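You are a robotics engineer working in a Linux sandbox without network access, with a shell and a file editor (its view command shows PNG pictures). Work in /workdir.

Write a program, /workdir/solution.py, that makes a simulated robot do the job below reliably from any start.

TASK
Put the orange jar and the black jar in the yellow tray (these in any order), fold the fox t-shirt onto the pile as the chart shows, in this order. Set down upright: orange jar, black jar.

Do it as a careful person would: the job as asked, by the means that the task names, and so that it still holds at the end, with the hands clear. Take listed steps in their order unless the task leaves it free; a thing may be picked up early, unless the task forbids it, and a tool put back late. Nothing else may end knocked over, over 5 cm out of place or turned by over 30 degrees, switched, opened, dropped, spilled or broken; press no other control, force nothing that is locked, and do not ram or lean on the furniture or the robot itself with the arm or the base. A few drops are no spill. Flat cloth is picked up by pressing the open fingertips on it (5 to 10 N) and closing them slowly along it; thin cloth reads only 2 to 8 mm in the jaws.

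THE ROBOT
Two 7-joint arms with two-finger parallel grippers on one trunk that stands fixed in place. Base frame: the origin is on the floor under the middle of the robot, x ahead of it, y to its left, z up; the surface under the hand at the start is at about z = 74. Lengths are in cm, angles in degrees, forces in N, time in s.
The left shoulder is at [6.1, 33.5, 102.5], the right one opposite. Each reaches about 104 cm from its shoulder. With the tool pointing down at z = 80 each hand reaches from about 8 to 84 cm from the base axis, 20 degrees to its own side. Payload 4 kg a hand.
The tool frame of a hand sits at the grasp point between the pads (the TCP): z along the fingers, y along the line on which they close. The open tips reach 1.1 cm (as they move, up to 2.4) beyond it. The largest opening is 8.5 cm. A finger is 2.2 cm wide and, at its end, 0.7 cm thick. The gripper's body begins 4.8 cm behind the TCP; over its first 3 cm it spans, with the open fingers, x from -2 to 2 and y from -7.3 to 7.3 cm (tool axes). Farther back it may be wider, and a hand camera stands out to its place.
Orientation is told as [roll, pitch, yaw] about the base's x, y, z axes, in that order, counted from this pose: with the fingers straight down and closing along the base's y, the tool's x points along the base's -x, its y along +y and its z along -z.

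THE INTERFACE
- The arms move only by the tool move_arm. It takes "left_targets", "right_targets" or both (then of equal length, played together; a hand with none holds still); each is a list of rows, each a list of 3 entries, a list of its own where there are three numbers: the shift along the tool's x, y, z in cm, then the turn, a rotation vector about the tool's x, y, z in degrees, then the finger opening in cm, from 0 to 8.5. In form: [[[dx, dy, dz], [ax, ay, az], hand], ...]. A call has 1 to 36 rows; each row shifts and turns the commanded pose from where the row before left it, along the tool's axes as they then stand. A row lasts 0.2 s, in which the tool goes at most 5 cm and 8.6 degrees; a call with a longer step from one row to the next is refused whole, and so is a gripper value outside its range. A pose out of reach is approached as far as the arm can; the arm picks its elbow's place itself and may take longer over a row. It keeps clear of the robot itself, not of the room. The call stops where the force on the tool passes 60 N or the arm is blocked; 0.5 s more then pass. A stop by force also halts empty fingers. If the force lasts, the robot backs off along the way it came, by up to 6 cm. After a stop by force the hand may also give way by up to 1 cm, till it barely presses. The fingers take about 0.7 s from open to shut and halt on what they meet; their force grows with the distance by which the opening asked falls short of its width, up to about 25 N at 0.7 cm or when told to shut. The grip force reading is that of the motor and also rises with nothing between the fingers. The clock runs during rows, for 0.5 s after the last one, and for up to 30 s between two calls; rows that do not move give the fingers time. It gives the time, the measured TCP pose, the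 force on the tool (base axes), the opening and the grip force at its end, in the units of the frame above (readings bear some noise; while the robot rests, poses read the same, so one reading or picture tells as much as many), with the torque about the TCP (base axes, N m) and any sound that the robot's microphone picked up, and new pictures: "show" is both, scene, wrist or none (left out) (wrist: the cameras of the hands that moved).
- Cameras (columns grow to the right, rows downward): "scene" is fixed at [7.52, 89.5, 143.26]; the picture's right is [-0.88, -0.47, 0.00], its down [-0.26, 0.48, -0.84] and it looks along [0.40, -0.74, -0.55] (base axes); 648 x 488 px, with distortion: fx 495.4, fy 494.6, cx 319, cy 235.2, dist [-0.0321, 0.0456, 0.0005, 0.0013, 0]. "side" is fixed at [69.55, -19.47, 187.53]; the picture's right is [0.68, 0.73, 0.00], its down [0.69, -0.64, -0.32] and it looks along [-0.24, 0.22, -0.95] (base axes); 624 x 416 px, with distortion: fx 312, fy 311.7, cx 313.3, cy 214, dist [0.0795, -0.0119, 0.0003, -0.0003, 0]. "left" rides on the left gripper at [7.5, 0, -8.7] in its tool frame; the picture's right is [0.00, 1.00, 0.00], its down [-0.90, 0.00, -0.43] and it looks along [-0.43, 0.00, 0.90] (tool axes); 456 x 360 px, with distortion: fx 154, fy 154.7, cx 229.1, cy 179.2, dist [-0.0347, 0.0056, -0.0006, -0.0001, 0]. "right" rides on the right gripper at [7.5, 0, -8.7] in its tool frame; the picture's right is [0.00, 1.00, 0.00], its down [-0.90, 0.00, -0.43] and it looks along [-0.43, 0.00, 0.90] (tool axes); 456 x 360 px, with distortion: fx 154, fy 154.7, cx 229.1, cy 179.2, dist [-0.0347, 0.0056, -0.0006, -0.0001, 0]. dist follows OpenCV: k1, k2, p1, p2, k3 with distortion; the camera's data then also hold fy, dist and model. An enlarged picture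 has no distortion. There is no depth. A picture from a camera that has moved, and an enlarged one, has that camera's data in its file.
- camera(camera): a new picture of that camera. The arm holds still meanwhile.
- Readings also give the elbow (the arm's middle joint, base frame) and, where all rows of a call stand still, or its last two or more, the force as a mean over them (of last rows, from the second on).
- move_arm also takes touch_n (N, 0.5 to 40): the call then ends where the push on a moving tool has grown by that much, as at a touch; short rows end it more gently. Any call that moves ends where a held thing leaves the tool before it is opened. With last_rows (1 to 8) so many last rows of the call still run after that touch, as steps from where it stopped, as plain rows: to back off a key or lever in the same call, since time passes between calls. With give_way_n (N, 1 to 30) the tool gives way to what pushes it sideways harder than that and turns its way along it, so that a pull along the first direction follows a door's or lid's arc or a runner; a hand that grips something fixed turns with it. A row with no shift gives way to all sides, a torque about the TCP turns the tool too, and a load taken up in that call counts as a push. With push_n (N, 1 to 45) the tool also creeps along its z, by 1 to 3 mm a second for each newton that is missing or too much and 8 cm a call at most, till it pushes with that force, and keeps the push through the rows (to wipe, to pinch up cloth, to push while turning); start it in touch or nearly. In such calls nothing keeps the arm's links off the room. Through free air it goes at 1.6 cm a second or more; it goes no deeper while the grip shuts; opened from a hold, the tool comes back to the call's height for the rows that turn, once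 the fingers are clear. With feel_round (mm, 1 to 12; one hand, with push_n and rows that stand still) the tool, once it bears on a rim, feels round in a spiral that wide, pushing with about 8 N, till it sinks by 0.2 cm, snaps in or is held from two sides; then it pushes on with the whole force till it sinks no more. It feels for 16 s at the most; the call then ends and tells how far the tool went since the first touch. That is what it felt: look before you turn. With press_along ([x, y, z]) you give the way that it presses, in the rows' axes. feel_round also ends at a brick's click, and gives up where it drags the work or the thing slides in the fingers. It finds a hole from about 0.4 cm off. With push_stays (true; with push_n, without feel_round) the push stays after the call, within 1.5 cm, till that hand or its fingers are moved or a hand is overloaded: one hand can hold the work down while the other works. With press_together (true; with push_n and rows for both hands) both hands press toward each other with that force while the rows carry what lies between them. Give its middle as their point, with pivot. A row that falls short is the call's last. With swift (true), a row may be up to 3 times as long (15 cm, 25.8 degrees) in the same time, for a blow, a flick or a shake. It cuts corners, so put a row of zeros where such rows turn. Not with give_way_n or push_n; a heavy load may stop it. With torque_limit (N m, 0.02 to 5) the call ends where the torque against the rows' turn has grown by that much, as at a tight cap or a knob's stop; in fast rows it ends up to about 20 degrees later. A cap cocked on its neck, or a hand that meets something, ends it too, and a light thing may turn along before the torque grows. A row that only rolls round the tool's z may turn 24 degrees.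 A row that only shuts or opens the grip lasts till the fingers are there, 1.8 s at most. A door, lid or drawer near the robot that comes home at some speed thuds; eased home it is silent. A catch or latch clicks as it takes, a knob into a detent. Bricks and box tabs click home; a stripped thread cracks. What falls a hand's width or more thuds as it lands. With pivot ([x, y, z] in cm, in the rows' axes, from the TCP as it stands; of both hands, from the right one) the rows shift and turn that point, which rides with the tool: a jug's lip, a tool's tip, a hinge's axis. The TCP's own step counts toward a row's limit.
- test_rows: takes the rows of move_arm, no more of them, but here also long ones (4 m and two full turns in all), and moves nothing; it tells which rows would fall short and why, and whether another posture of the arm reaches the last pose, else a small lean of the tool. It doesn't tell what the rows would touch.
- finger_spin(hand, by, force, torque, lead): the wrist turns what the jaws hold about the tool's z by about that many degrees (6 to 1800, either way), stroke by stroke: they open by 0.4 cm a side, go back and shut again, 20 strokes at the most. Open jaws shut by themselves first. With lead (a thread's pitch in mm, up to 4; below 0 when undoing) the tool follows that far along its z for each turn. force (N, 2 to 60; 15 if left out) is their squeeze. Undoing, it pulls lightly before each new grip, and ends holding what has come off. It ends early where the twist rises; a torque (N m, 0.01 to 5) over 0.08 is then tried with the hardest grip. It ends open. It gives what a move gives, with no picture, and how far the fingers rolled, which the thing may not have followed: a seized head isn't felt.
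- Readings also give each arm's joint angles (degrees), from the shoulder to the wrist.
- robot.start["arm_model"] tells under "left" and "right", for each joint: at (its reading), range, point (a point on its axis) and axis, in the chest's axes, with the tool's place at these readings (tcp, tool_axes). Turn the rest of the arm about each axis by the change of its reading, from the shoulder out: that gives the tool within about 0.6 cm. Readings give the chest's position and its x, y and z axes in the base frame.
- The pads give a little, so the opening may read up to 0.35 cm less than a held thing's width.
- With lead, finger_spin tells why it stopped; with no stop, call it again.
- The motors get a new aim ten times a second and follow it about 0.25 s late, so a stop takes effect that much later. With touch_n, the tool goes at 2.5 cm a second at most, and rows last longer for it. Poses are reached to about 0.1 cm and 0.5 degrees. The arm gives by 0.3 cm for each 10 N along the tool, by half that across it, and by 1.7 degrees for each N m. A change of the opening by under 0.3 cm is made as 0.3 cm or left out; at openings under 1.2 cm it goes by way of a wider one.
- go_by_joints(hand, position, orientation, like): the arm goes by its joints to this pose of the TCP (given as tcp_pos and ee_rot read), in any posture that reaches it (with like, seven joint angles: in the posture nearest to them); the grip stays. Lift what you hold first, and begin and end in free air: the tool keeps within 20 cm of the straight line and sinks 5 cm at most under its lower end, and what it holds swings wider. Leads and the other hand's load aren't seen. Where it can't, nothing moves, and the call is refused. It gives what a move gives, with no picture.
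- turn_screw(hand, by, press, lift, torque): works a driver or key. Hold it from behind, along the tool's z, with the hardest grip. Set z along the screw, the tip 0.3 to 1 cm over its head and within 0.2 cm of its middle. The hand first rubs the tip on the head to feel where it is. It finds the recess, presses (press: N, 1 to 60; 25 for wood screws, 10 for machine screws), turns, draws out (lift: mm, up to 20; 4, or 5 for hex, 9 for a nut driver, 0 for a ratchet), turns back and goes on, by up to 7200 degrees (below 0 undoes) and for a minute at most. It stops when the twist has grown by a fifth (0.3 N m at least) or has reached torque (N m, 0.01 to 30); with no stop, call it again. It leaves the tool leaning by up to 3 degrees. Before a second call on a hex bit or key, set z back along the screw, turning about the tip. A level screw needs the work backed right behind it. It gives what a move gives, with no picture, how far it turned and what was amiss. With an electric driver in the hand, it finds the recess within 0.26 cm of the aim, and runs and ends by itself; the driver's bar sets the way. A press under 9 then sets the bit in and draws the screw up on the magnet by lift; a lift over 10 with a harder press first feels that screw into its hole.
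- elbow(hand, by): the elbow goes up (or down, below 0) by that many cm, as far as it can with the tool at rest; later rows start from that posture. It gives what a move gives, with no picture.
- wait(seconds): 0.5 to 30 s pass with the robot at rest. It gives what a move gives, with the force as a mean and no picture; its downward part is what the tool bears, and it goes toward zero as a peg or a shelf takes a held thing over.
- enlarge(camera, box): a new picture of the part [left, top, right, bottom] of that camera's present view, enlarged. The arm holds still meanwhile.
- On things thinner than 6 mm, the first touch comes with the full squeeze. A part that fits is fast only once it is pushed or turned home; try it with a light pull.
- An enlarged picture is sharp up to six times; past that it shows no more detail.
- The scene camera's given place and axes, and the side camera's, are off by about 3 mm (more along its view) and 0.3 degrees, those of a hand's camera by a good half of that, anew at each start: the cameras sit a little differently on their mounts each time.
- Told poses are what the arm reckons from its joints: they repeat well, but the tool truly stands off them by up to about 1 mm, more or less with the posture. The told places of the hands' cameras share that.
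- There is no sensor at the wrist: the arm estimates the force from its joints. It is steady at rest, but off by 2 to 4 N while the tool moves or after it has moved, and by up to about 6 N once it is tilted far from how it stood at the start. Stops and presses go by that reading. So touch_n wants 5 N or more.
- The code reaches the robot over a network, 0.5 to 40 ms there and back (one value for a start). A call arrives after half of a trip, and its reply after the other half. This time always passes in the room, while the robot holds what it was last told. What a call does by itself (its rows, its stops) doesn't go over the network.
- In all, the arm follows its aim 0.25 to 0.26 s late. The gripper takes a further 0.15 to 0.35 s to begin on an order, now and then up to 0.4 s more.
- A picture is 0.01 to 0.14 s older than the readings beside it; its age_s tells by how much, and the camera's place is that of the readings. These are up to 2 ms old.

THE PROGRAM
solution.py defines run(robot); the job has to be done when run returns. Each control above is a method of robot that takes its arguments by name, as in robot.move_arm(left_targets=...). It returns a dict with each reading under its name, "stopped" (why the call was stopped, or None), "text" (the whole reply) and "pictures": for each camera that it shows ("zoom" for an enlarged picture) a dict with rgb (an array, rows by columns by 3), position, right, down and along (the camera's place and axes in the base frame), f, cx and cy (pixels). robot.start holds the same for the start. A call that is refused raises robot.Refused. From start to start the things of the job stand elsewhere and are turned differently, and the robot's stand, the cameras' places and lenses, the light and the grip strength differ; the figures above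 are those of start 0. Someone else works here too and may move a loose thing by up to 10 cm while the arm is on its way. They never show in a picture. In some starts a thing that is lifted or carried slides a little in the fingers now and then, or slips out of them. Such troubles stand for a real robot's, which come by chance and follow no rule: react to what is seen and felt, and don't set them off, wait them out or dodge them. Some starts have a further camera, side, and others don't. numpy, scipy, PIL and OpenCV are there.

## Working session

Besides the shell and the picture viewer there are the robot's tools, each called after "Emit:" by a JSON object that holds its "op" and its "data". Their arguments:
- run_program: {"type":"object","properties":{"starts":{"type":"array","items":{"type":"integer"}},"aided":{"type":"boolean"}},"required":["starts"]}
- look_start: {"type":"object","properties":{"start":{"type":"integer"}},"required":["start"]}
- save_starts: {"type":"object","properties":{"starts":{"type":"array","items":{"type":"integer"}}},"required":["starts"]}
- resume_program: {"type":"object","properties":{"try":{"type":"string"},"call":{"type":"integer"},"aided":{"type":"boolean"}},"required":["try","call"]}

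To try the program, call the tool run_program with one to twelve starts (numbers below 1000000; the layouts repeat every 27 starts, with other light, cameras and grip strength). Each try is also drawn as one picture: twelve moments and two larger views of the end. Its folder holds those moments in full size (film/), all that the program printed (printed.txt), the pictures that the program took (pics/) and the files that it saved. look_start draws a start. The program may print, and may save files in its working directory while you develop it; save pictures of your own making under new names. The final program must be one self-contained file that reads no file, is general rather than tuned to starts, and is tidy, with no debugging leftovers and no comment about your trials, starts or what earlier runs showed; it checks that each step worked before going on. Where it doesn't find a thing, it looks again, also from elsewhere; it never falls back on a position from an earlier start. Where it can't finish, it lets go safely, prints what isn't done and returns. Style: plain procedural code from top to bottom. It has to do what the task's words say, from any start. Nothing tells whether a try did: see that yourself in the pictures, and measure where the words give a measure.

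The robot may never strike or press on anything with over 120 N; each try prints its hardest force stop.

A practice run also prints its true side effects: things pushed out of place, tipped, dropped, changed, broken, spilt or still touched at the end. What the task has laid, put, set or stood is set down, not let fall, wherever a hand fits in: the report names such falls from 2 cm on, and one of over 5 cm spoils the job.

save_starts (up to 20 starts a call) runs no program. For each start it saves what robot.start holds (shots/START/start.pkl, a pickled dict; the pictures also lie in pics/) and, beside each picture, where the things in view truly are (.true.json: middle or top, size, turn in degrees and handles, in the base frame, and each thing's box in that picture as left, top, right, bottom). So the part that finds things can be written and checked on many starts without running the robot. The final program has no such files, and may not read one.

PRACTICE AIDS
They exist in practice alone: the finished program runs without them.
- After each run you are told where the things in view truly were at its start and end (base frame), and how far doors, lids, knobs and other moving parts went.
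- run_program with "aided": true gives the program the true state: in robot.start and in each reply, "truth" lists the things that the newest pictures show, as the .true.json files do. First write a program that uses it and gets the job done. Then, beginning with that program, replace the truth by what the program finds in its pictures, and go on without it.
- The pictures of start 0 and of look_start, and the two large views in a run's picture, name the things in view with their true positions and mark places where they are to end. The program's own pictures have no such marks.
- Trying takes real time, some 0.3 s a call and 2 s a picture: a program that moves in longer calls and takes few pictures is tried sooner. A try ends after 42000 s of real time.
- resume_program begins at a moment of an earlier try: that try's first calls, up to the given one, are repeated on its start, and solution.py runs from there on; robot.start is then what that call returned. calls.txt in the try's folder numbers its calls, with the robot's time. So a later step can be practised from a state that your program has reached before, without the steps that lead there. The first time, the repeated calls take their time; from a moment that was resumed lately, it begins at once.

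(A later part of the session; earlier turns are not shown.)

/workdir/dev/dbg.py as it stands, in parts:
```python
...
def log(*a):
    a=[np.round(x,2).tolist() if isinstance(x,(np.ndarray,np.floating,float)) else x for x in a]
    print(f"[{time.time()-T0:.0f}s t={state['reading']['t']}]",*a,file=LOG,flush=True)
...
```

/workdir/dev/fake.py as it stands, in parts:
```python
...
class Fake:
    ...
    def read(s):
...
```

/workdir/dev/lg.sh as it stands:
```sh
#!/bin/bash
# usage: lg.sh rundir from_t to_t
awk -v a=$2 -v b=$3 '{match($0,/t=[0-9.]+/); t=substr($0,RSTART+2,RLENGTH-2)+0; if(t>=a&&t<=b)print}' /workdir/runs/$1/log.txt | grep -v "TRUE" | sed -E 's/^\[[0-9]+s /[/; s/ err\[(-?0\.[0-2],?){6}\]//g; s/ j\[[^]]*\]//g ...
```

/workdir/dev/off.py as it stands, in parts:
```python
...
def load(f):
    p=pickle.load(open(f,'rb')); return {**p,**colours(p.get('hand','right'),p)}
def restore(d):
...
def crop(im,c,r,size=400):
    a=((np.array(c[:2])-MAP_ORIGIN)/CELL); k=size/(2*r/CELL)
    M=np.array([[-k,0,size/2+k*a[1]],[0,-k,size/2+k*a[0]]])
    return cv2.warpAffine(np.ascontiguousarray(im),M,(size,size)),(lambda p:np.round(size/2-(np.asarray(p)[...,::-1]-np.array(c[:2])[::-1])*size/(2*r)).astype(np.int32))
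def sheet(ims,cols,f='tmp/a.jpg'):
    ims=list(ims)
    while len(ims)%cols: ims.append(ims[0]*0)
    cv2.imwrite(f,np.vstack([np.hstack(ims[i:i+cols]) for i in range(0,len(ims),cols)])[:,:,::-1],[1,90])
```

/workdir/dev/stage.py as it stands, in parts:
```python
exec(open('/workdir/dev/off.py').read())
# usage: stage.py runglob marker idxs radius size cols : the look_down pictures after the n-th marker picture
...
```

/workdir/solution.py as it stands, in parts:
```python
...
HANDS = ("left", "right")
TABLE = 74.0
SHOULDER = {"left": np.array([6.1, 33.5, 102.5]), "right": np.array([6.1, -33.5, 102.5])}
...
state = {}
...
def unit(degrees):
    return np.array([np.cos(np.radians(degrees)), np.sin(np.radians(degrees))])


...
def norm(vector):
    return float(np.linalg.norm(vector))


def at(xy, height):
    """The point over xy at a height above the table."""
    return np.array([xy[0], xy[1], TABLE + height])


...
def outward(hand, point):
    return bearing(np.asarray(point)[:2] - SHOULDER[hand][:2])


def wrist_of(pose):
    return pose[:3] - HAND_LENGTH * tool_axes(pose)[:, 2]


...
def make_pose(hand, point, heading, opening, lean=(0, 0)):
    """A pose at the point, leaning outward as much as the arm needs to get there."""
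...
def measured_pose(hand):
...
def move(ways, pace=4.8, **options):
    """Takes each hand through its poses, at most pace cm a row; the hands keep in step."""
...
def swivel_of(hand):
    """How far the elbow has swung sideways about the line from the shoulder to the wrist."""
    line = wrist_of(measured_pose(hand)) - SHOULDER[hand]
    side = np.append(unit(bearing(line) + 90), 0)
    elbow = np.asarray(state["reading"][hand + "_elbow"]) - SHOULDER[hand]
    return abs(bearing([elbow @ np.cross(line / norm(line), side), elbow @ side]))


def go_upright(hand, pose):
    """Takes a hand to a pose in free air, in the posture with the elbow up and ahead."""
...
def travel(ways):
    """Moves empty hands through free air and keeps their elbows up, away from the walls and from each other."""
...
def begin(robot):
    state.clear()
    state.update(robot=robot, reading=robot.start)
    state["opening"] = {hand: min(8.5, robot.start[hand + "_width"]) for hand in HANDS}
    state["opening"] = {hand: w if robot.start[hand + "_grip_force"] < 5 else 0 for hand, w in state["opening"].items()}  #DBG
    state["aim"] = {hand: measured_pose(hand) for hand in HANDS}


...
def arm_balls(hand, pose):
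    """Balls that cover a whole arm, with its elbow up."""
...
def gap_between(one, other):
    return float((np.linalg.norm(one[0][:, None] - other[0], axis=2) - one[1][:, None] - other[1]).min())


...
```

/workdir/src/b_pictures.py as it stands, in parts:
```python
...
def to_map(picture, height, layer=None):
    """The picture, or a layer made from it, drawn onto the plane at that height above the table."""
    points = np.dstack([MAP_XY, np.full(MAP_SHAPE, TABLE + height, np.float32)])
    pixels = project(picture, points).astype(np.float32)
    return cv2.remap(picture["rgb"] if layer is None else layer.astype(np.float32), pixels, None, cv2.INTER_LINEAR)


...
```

View /workdir/tmp/a.jpg

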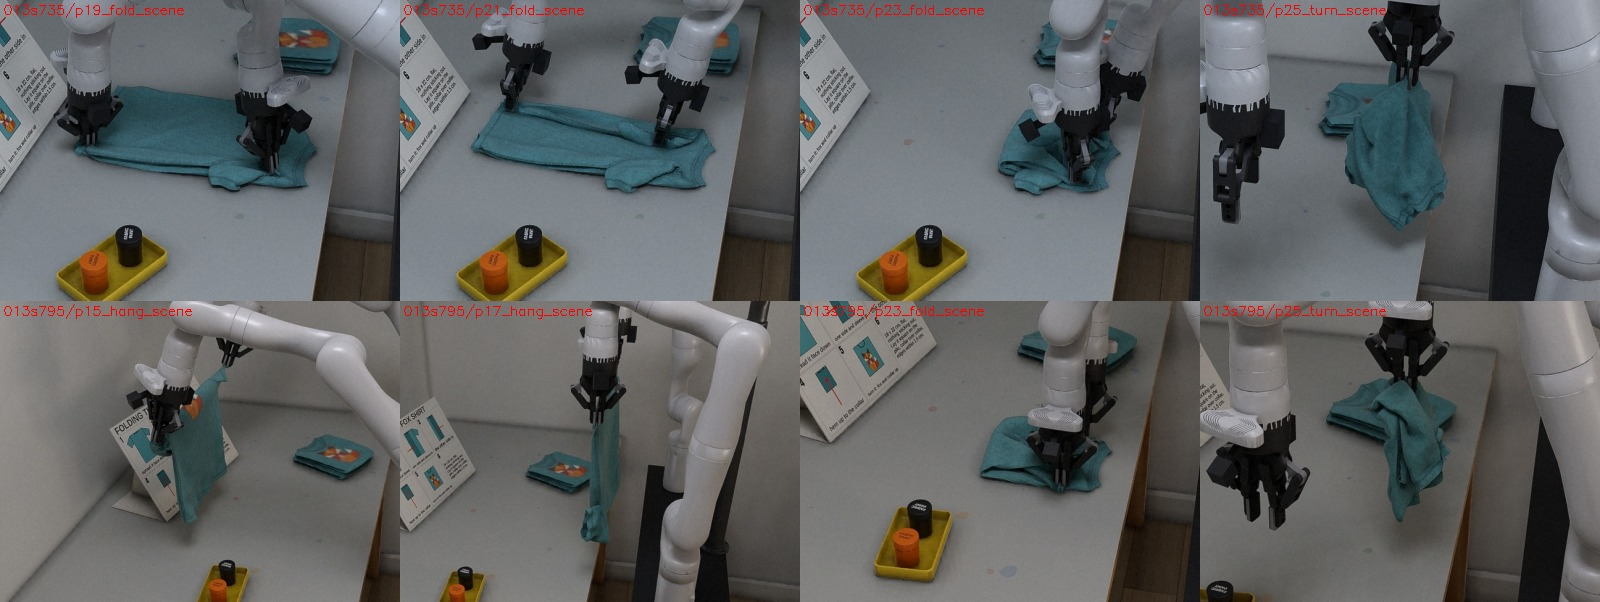

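```bash
cd /workdir; for s in 854 952 824; do echo == $s; bash dev/lg.sh 013_start$s 0 999 330 | grep -v "pic" | tail -5; done; grep -h APART runs/013*/log.txt | awk '{printf "%s ",$4}'; echo; python3 dev/stage.py 013 hang "[0]" 32 265 6
```

```text
== 854
[t=155.5]   mv r [44.7,-0.7,122.6,0,4.8,3.6,8.5] F[0.3,-0.1,2.2] w8.53 | l [50,36.4,102,-16.3,0,0,3] F[-0.5,0.2,1.1] w2.96 n 5 
[t=155.5] FIT [53.4, 2.09, -0.62] [0.44999998807907104, -0.07999999821186066, 0.8700000047683716, 0.33000001311302185, 0.25, 0.3700000047683716, -0.03999999910593033]
[t=155.5]   pair 1.37 4.73 right [72.41, -11.91, 76.52, 29.38, 12.2, 6.87, 3] left [39.34, -13.96, 76.32, -0.62, 0, 0, 3]
[t=159]   mv r [72.4,-11.9,82,29.4,12.2,6.9,3] err[0,0.1,12.2,0,0.2,0.1] F[0.5,-0.8,0.6] w3.03 | l [39.3,-14,82,-0.6,0,0,3] err[0.4,2.3,12.5,-0.5,0,-0.1] F[1.3,1.1,-0.3] w2.96 n 10 
[t=162.4]   mv r [72.4,-11.9,102.2,29.4,12.4,7,3] F[1,-0.9,1.3] w3.03 | l [39.8,-11.7,102.5,-1.1,0,-0.1,3] F[-0.6,1,1.3] w2.96 n 4 
== 952
[t=199.4]   mv l [69,19.6,82,-53,8.4,-11.2,3] err[0.1,-0.1,0.2,0,0.3,-0.3] F[-0.7,-0.8,1.4] w2.95 | r [67.3,4.5,82,172,3.7,0.8,3] F[-1.5,-0.1,1.1] w3.01 n 21 
[t=200.7]   mv l [69,19.6,76.5,-53,8.4,-11.2,3] err[-0.1,0,0.3,0.1,-0.3,0.1] F[-1.7,0.4,7.5] w3.01 | r [67.3,4.5,76.3,172,2,-0.3,3] err[0,0.1,0.5,0,0.1,0.3] F[-3,-2.5,11.3] w3.04 n 4 
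[t=206.2]   mv l [69,19.6,76.5,-53,8.4,-11.2,0] err[-0.1,-0.2,0.3,-0.2,-0.4,0] F[-3.4,-2.1,7] w0.36 | r [67.3,4.5,76.4,172,2,-0.3,0] err[0,0.2,0.6,-0.3,0.1,0.8] F[-1,0.8,9.8] w0.4 n 1 
[t=211.3]   mv l [32.3,24.1,77.4,-53,8.4,-11.2,0] err[0.9,-0.2,1.3,-0.1,-0.4,0.2] F[-0.1,-1.3,0.6] w0.36 | r [29.9,10.7,77.2,172,2,-0.3,0] err[0.2,0,0.4,-0.4,0.2,0.4] F[3.4,-2,9.6] w0.36 n 22 
[t=214.7]   mv l [33.2,23.9,86.6,-53.1,8,-11,3] F[-1.2,0.5,-1.1] w2.95 | r [30.1,10.7,85.6,171.6,2.1,0.1,3] err[-0.2,0,-0.5,0.1,-0.4,-0.3] F[-0.7,0.8,-0.3] w2.95 n 4 
== 824
[t=170.4]   pair 26.65 0.19 left [73.91, 35.13, 76.32, 105.72, 0, 0, 3] right [75.99, 31.24, 76.16, 60.72, 28.37, 50.59, 3]
[t=173.9]   mv l [73.9,35.1,82,105.7,0,0,3] err[0.3,0,0.3,0.2,0.4,0] F[-0.4,-0.7,0] w2.96 | r [76,31.2,82,60.7,28.4,50.6,3] err[-0.1,-0.3,-1.9,-0.5,-0.6,-0.9] F[2.4,1.5,-1.5] w3.0 n 11 
[t=175]   elbow left [2.1, 63.5, 13.1, 42.1, -12, 75.1, -98.9]
[t=177.3]   elbow right [33.9, 80.1, -7.8, 31.7, -48.8, 22.4, 67.3]
[t=179.4]   mv l [74.1,35.2,90.1,105.8,0.2,0.1,3] F[-0.3,1.2,-1] w2.96 | r [76.3,31.1,90,60.5,28.6,50.3,3] err[0,-0.1,0.3,0,0,0.1] F[2.3,-1.4,0.8] w3.0 n 4 
48.55 28.14 39.41 26.61 48.37 27.34 47.32 27.25 48.34 28.17 45.64 29.47 48.73 29.34 45.52 27.08 43.89 28.69 42.46 27.19 42.86 28.63 48.41 27.39 
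```

View /workdir/tmp/a.jpg

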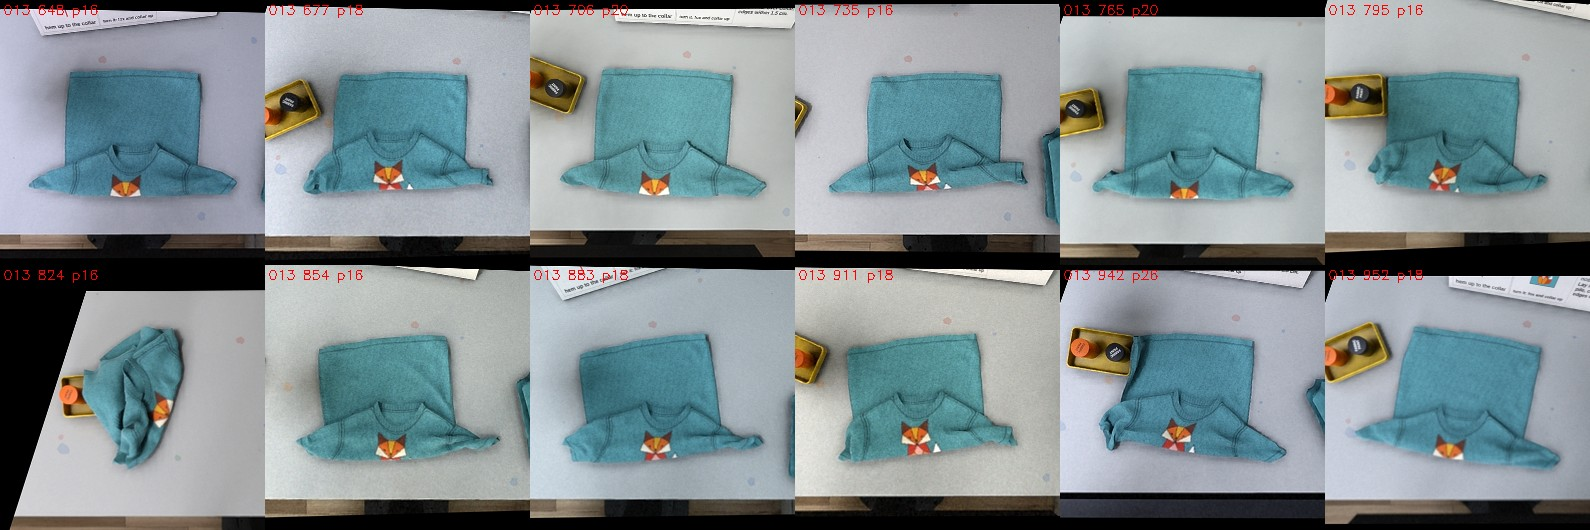

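```bash
cd /workdir && bash dev/lg.sh 013_start824 90 120 230 | grep mv | sed -E 's/ err\[[^]]*\]//g' | cut -c1-200; cat > dev/e8.py <<'E'
def gapnow(): return round(gap_between(*[arm_balls(h,measured_pose(h)) for h in HANDS]),1)
def P(x,y,z,h,lx=0,ly=0,w=0): return np.array([x,y,TABLE+z,h,lx,ly,w],float)
def run(robot):
    begin(robot)
    for hand in HANDS: go_upright(hand, make_pose(hand, at([48, 0.6 * SHOULDER[hand][1]], 30), 0, 8.5))
    first=True
    for hl,hr,t,w in ((0,0,0,0),(0,0,0,4.5),(0,0,8,4.5),(0,0,20,4.5),(0,0,20,0),(-90,90,20,0),(-90,90,35,0),(-90,-90,10,0),(90,-90,0,0),(90,-90,10,0),(-45,45,20,0)):
        travel({'left':P(50,18,15,hl,0,-t,w),'right':P(50,-18,15,hr,0,t,w)})
        move({'left':P(50,2,15,hl,0,-t,w),'right':P(50,-2,15,hr,0,t,w)},pace=0.5)
        log('RES',hl,hr,t,w,'apart',norm(measured_pose('left')[:3]-measured_pose('right')[:3]),'gap',gapnow(),state['reading']['stopped'],state['reading']['left_ft_force'])
        if first: log(state['reading']['text']); first=False
    for far,lean,z in ((P(72,0,15,0),0,15),(P(72,0,8,0),-30,8),(P(70,-10,8,0,0,30),-45,8)):
        travel({'left':P(38,28,15,0,0,lean)}); travel({'right':far})
        move({'left':[P(38,10,z,0,0,lean),P(38,-28,z,0,0,lean)]},pace=1.5)
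        log('RES',far,lean,measured_pose('left'),'gap',gapnow(),state['reading']['stopped'],swivel_of('left'),swivel_of('right'))
        travel({'left':P(38,28,15,0,0,lean)})
    travel({'right':P(60,-50,25,0)})
    for x,y,l in ((52,-42,40),(52,-50,55),(52,-55,65),(52,-58,72),(52,-61,76)):
        d=unit(outward('left',(x,y)))
        move({'right':P(x,y-15,18,0,0,8),'left':P(x,y,18,10,*(l*d))},pace=2)
        log('RES',x,y,l,measured_pose('left'),'span',norm(wrist_of(measured_pose('left'))-SHOULDER['left']),'gap',gapnow(),state['reading']['left_joint angles'])
    log(state['reading']['text'])
E
cat src/[a-z]_*.py dev/dbg.py dev/e8.py > solution.py
```

```text
[t=94.3]   mv l [73.6,40.4,113,69.9,17.9,1.8,0] F[-0.2,-1.5,-1] w0.36 | r [73.6,0.4,113,-116.9,26.8,13.5,0] F[1,0.1,0.7] w0.44 n 17 
[t=96.8]   mv l [73.6,45.4,113,69.9,17.7,3.1,0] F[-1.3,-0.1,0.2] w0.36 | r [73.6,-4.6,113,-116.9,23.9,10.2,0] F[0,-1.5,0.7] w0.12 n 10 stopped in row 10 (right hand): the held thing left the tool; the
[t=100.4]   mv l [40.6,44.8,76.9,69.9,0,0,0] F[2.3,0,6.9] w0.36 | r [40.6,-3.9,76.9,-116.9,0,0,0] F[0.6,-1.2,-1] w0.0 n 15 
[t=104.4]   mv l [40.6,44.8,84.9,69.9,0,0,4] F[-0.5,-0.5,-0.9] w4.04 | r [40.6,-3.9,84.9,-116.9,0,0,4] F[0.4,-0.3,0.2] w4.0 n 4 
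[t=106.7]   mv l [45.4,20.9,123.1,0,1.9,-0.6,8.5] F[-1,0.2,0.6] w8.53 | r [50,-18,102,-70,0,0,4] F[-0.6,0.5,0.3] w4.0 n 7 
[t=110.8]   mv l [66.6,45.8,82,30,-12.1,-7,3] F[-0.8,0,-1] w3.04 | r [70.7,34.9,82,45,33.9,33.9,3] F[0.4,-2,-0.2] w3.0 n 15 
[t=112.1]   mv l [66.6,45.8,76.4,30,-12.1,-7,3] F[-1.3,0.2,4.9] w3.04 | r [70.7,34.9,76.2,45,33.9,33.9,3] F[-0.3,-1.9,6.8] w3.0 n 4 
[t=117.6]   mv l [66.6,45.8,76.4,30,-12.1,-7,0] F[0.6,0.9,3.9] w0.36 | r [70.7,34.9,76.3,45,33.9,33.9,0] F[1.1,1.9,6.5] w0.32 n 1 
```

Emit:
{"op": "run_program", "data": {"starts": [9], "aided": true}}

```text
start 9: the program ran to its end; ended at 195 s after 61 calls; force stops 1, the hardest at 78 N; side effects: none; picture: runs/014_start9/film.png
truly, at the start (base frame, cm): orange jar middle [36.5, 15.8, 76.6], turned -111.0 degrees; jar tray top [53.9, 15.8, 74.4], turned -78.0 degrees; black jar middle [39.5, 5.6, 76.6], turned -91.0 degrees; fox t-shirt middle [66.0, -67.3, 77.6], its own corners (two of the hem, then the upper outer ends) [[58.1, -67.0, 74.2], [65.3, -66.2, 74.2], [70.5, -76.7, 74.1], [60.8, -58.8, 74.1]], the middle of its top edge [74.2, -68.8, 74.5], 19% lying open; yellow tray middle [53.9, 15.8, 75.2], turned -78.0 degrees
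truly, at the end (base frame, cm): orange jar middle [36.5, 15.8, 76.6], turned -111.0 degrees; jar tray top [53.9, 15.8, 74.4], turned -78.0 degrees; black jar middle [39.5, 5.6, 76.6], turned -91.0 degrees; fox t-shirt middle [66.0, -67.3, 77.6], its own corners (two of the hem, then the upper outer ends) [[58.1, -67.0, 74.2], [65.3, -66.2, 74.2], [70.5, -76.7, 74.1], [60.8, -58.8, 74.1]], the middle of its top edge [74.2, -68.8, 74.5], 19% lying open; folded shirt middle [43.0, -72.1, 77.1], turned -84.0 degrees; folded shirt middle [44.1, -71.2, 75.0], turned -87.0 degrees
```

```bash
cd /workdir && grep -v "  mv \|elbow \|TRUE\|^left_\|^right_\|^chest" runs/014_start9/log.txt | cut -c1-400
```

```text
[10s t=8.7]   go_upright left [11.4, 19.1, -7.7, 84.4, 2.5, 76.9, -19.2]
[20s t=17.4]   go_upright right [10.7, 19.0, -9.1, 84.8, 3.3, 76.5, -20.0]
[31s t=24.6] RES 0 0 0 0 apart 12.23 gap -2.5 stopped in row 27 (left hand): the arm was blocked (hand on the other arm); the commanded pose is now the measured one [-1.5, 1.4, -0.8]
[31s t=24.6] t: 24.6
left joints allow a turn about the tool's z of: [250.0, -190.0]
right joints allow a turn about the tool's z of: [190.0, -250.0]
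stops so far: 1
stopped in row 27 (left hand): the arm was blocked (hand on the other arm); the commanded pose is now the measured one
[43s t=34.1] RES 0 0 0 4.5 apart 13.3 gap -1.2 stopped in row 27 (left hand): the arm was blocked (hand on the other arm); the commanded pose is now the measured one [-1.0, 1.3, -0.2]
[56s t=44.7] RES 0 0 8 4.5 apart 9.91 gap -1.8 None [-3.2, 51.6, -1.2]
[64s t=51.5] RES 0 0 20 4.5 apart 7.88 gap -1.7 None [-0.5, 33.5, -0.7]
[75s t=59.3] RES 0 0 20 0 apart 6.8 gap -2.5 None [-2.2, 23.8, -1.3]
[94s t=72.1] RES -90 90 20 0 apart 8.26 gap -2.3 None [-2.4, 49.1, -0.7]
[100s t=75.3] RES -90 90 35 0 apart 5.15 gap -2.2 None [-0.3, 14.6, -1.8]
[116s t=87.6] RES -90 -90 10 0 apart 9.07 gap -0.3 None [-0.2, 43.6, -4.0]
[135s t=100.4] RES 90 -90 0 0 apart 12.0 gap -1.9 stopped in row 22 (left hand): the arm was blocked (arm near the other arm); the commanded pose is now the measured one [-1.2, 1.2, -0.1]
[151s t=111.7] RES 90 -90 10 0 apart 6.84 gap 2.2 None [-0.8, 24.0, 0.6]
[168s t=124.2] RES -45 45 20 0 apart 5.84 gap -2.1 None [2.0, 16.2, -1.2]
[185s t=135.1] RES [72.0, 0.0, 89.0, 0.0, 0.0, 0.0, 0.0] 0 [38.13, -3.35, 88.79, -0.0, -0.2, 0.7, 0.0] gap 0.8 None 6.79 16.94
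[212s t=153.8] RES [72.0, 0.0, 82.0, 0.0, 0.0, 0.0, 0.0] -30 [37.97, -19.99, 82.04, -0.03, 0.09, -29.9, 0.0] gap -0.6 None 23.46 35.8
[239s t=173.0] RES [70.0, -10.0, 82.0, 0.0, 0.0, 30.0, 0.0] -45 [37.99, -27.87, 81.99, -0.18, 0.08, -45.2, 0.0] gap 17.0 None 53.87 11.72
[263s t=189.5] RES 52 -42 40 [51.88, -41.89, 92.03, 9.61, 20.58, -34.5, 0.0] span 69.47 gap 6.1 [51.1, 64.0, -25.3, 39.7, -148.9, -39.9, 98.8]
[265s t=190.8] RES 52 -50 55 [51.97, -49.89, 92.15, 9.87, 26.57, -48.08, 0.0] span 70.2 gap 8.0 [55.9, 69.7, -19.3, 36.2, -147.1, -21.9, 92.1]
[268s t=192.7] RES 52 -55 65 [51.97, -54.84, 91.98, 9.71, 29.86, -57.91, 0.0] span 71.45 gap 8.6 [58.8, 76.2, -15.9, 29.3, -144.2, -11.1, 86.3]
[270s t=193.8] RES 52 -58 72 [51.93, -57.85, 92.03, 9.59, 32.23, -64.56, 0.0] span 72.7 gap 8.5 [60.9, 82.6, -14.1, 20.4, -143.0, -6.0, 83.6]
[272s t=194.9] RES 52 -61 76 [51.88, -59.56, 92.17, 9.86, 32.7, -66.84, 0.0] span 73.88 gap 9.4 [63.3, 91.7, -33.4, 1.3, -146.4, -12.9, 106.0]
[272s t=194.9] t: 194.9
left hand out of reach, approached as far as the arm can: row 2 (row 2: joint 4 at its end (1 is at the shoulder); short by 1.3 cm and 2.0 degrees)
left joints allow a turn about the tool's z of: [70.0, -280.0]
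right joints allow a turn about the tool's z of: [240.0, -140.0]
stops so far: 4, the hardest at 78 N
```

```bash
cd /workdir
cat > dev/t7.py <<'E'
exec(open('/workdir/dev/off.py').read())
ims=[]
for d in sorted(glob.glob('runs/013*')):
    restore(d); v=load(glob.glob(d+'/p02*.pkl')[0]); c=state['pile'][:2]+[10,-12]
    im,px=crop(to_map(v,0),c,32,260); im=np.clip((im-60.)*1.7,0,255).astype(np.uint8)
    for k in (15,20,25,30): p=px(state['pile'][:2]+[40,-k]); cv2.line(im,(int(p[0]),0),(int(p[0]),30),(255,0,0),1)
    cv2.putText(im,str(int(d.split('start')[1])%27),(3,14),0,0.5,(255,0,0),1); ims.append(im)
sheet(ims,6)
E
python3 dev/t7.py
```

```text
(no output)
```

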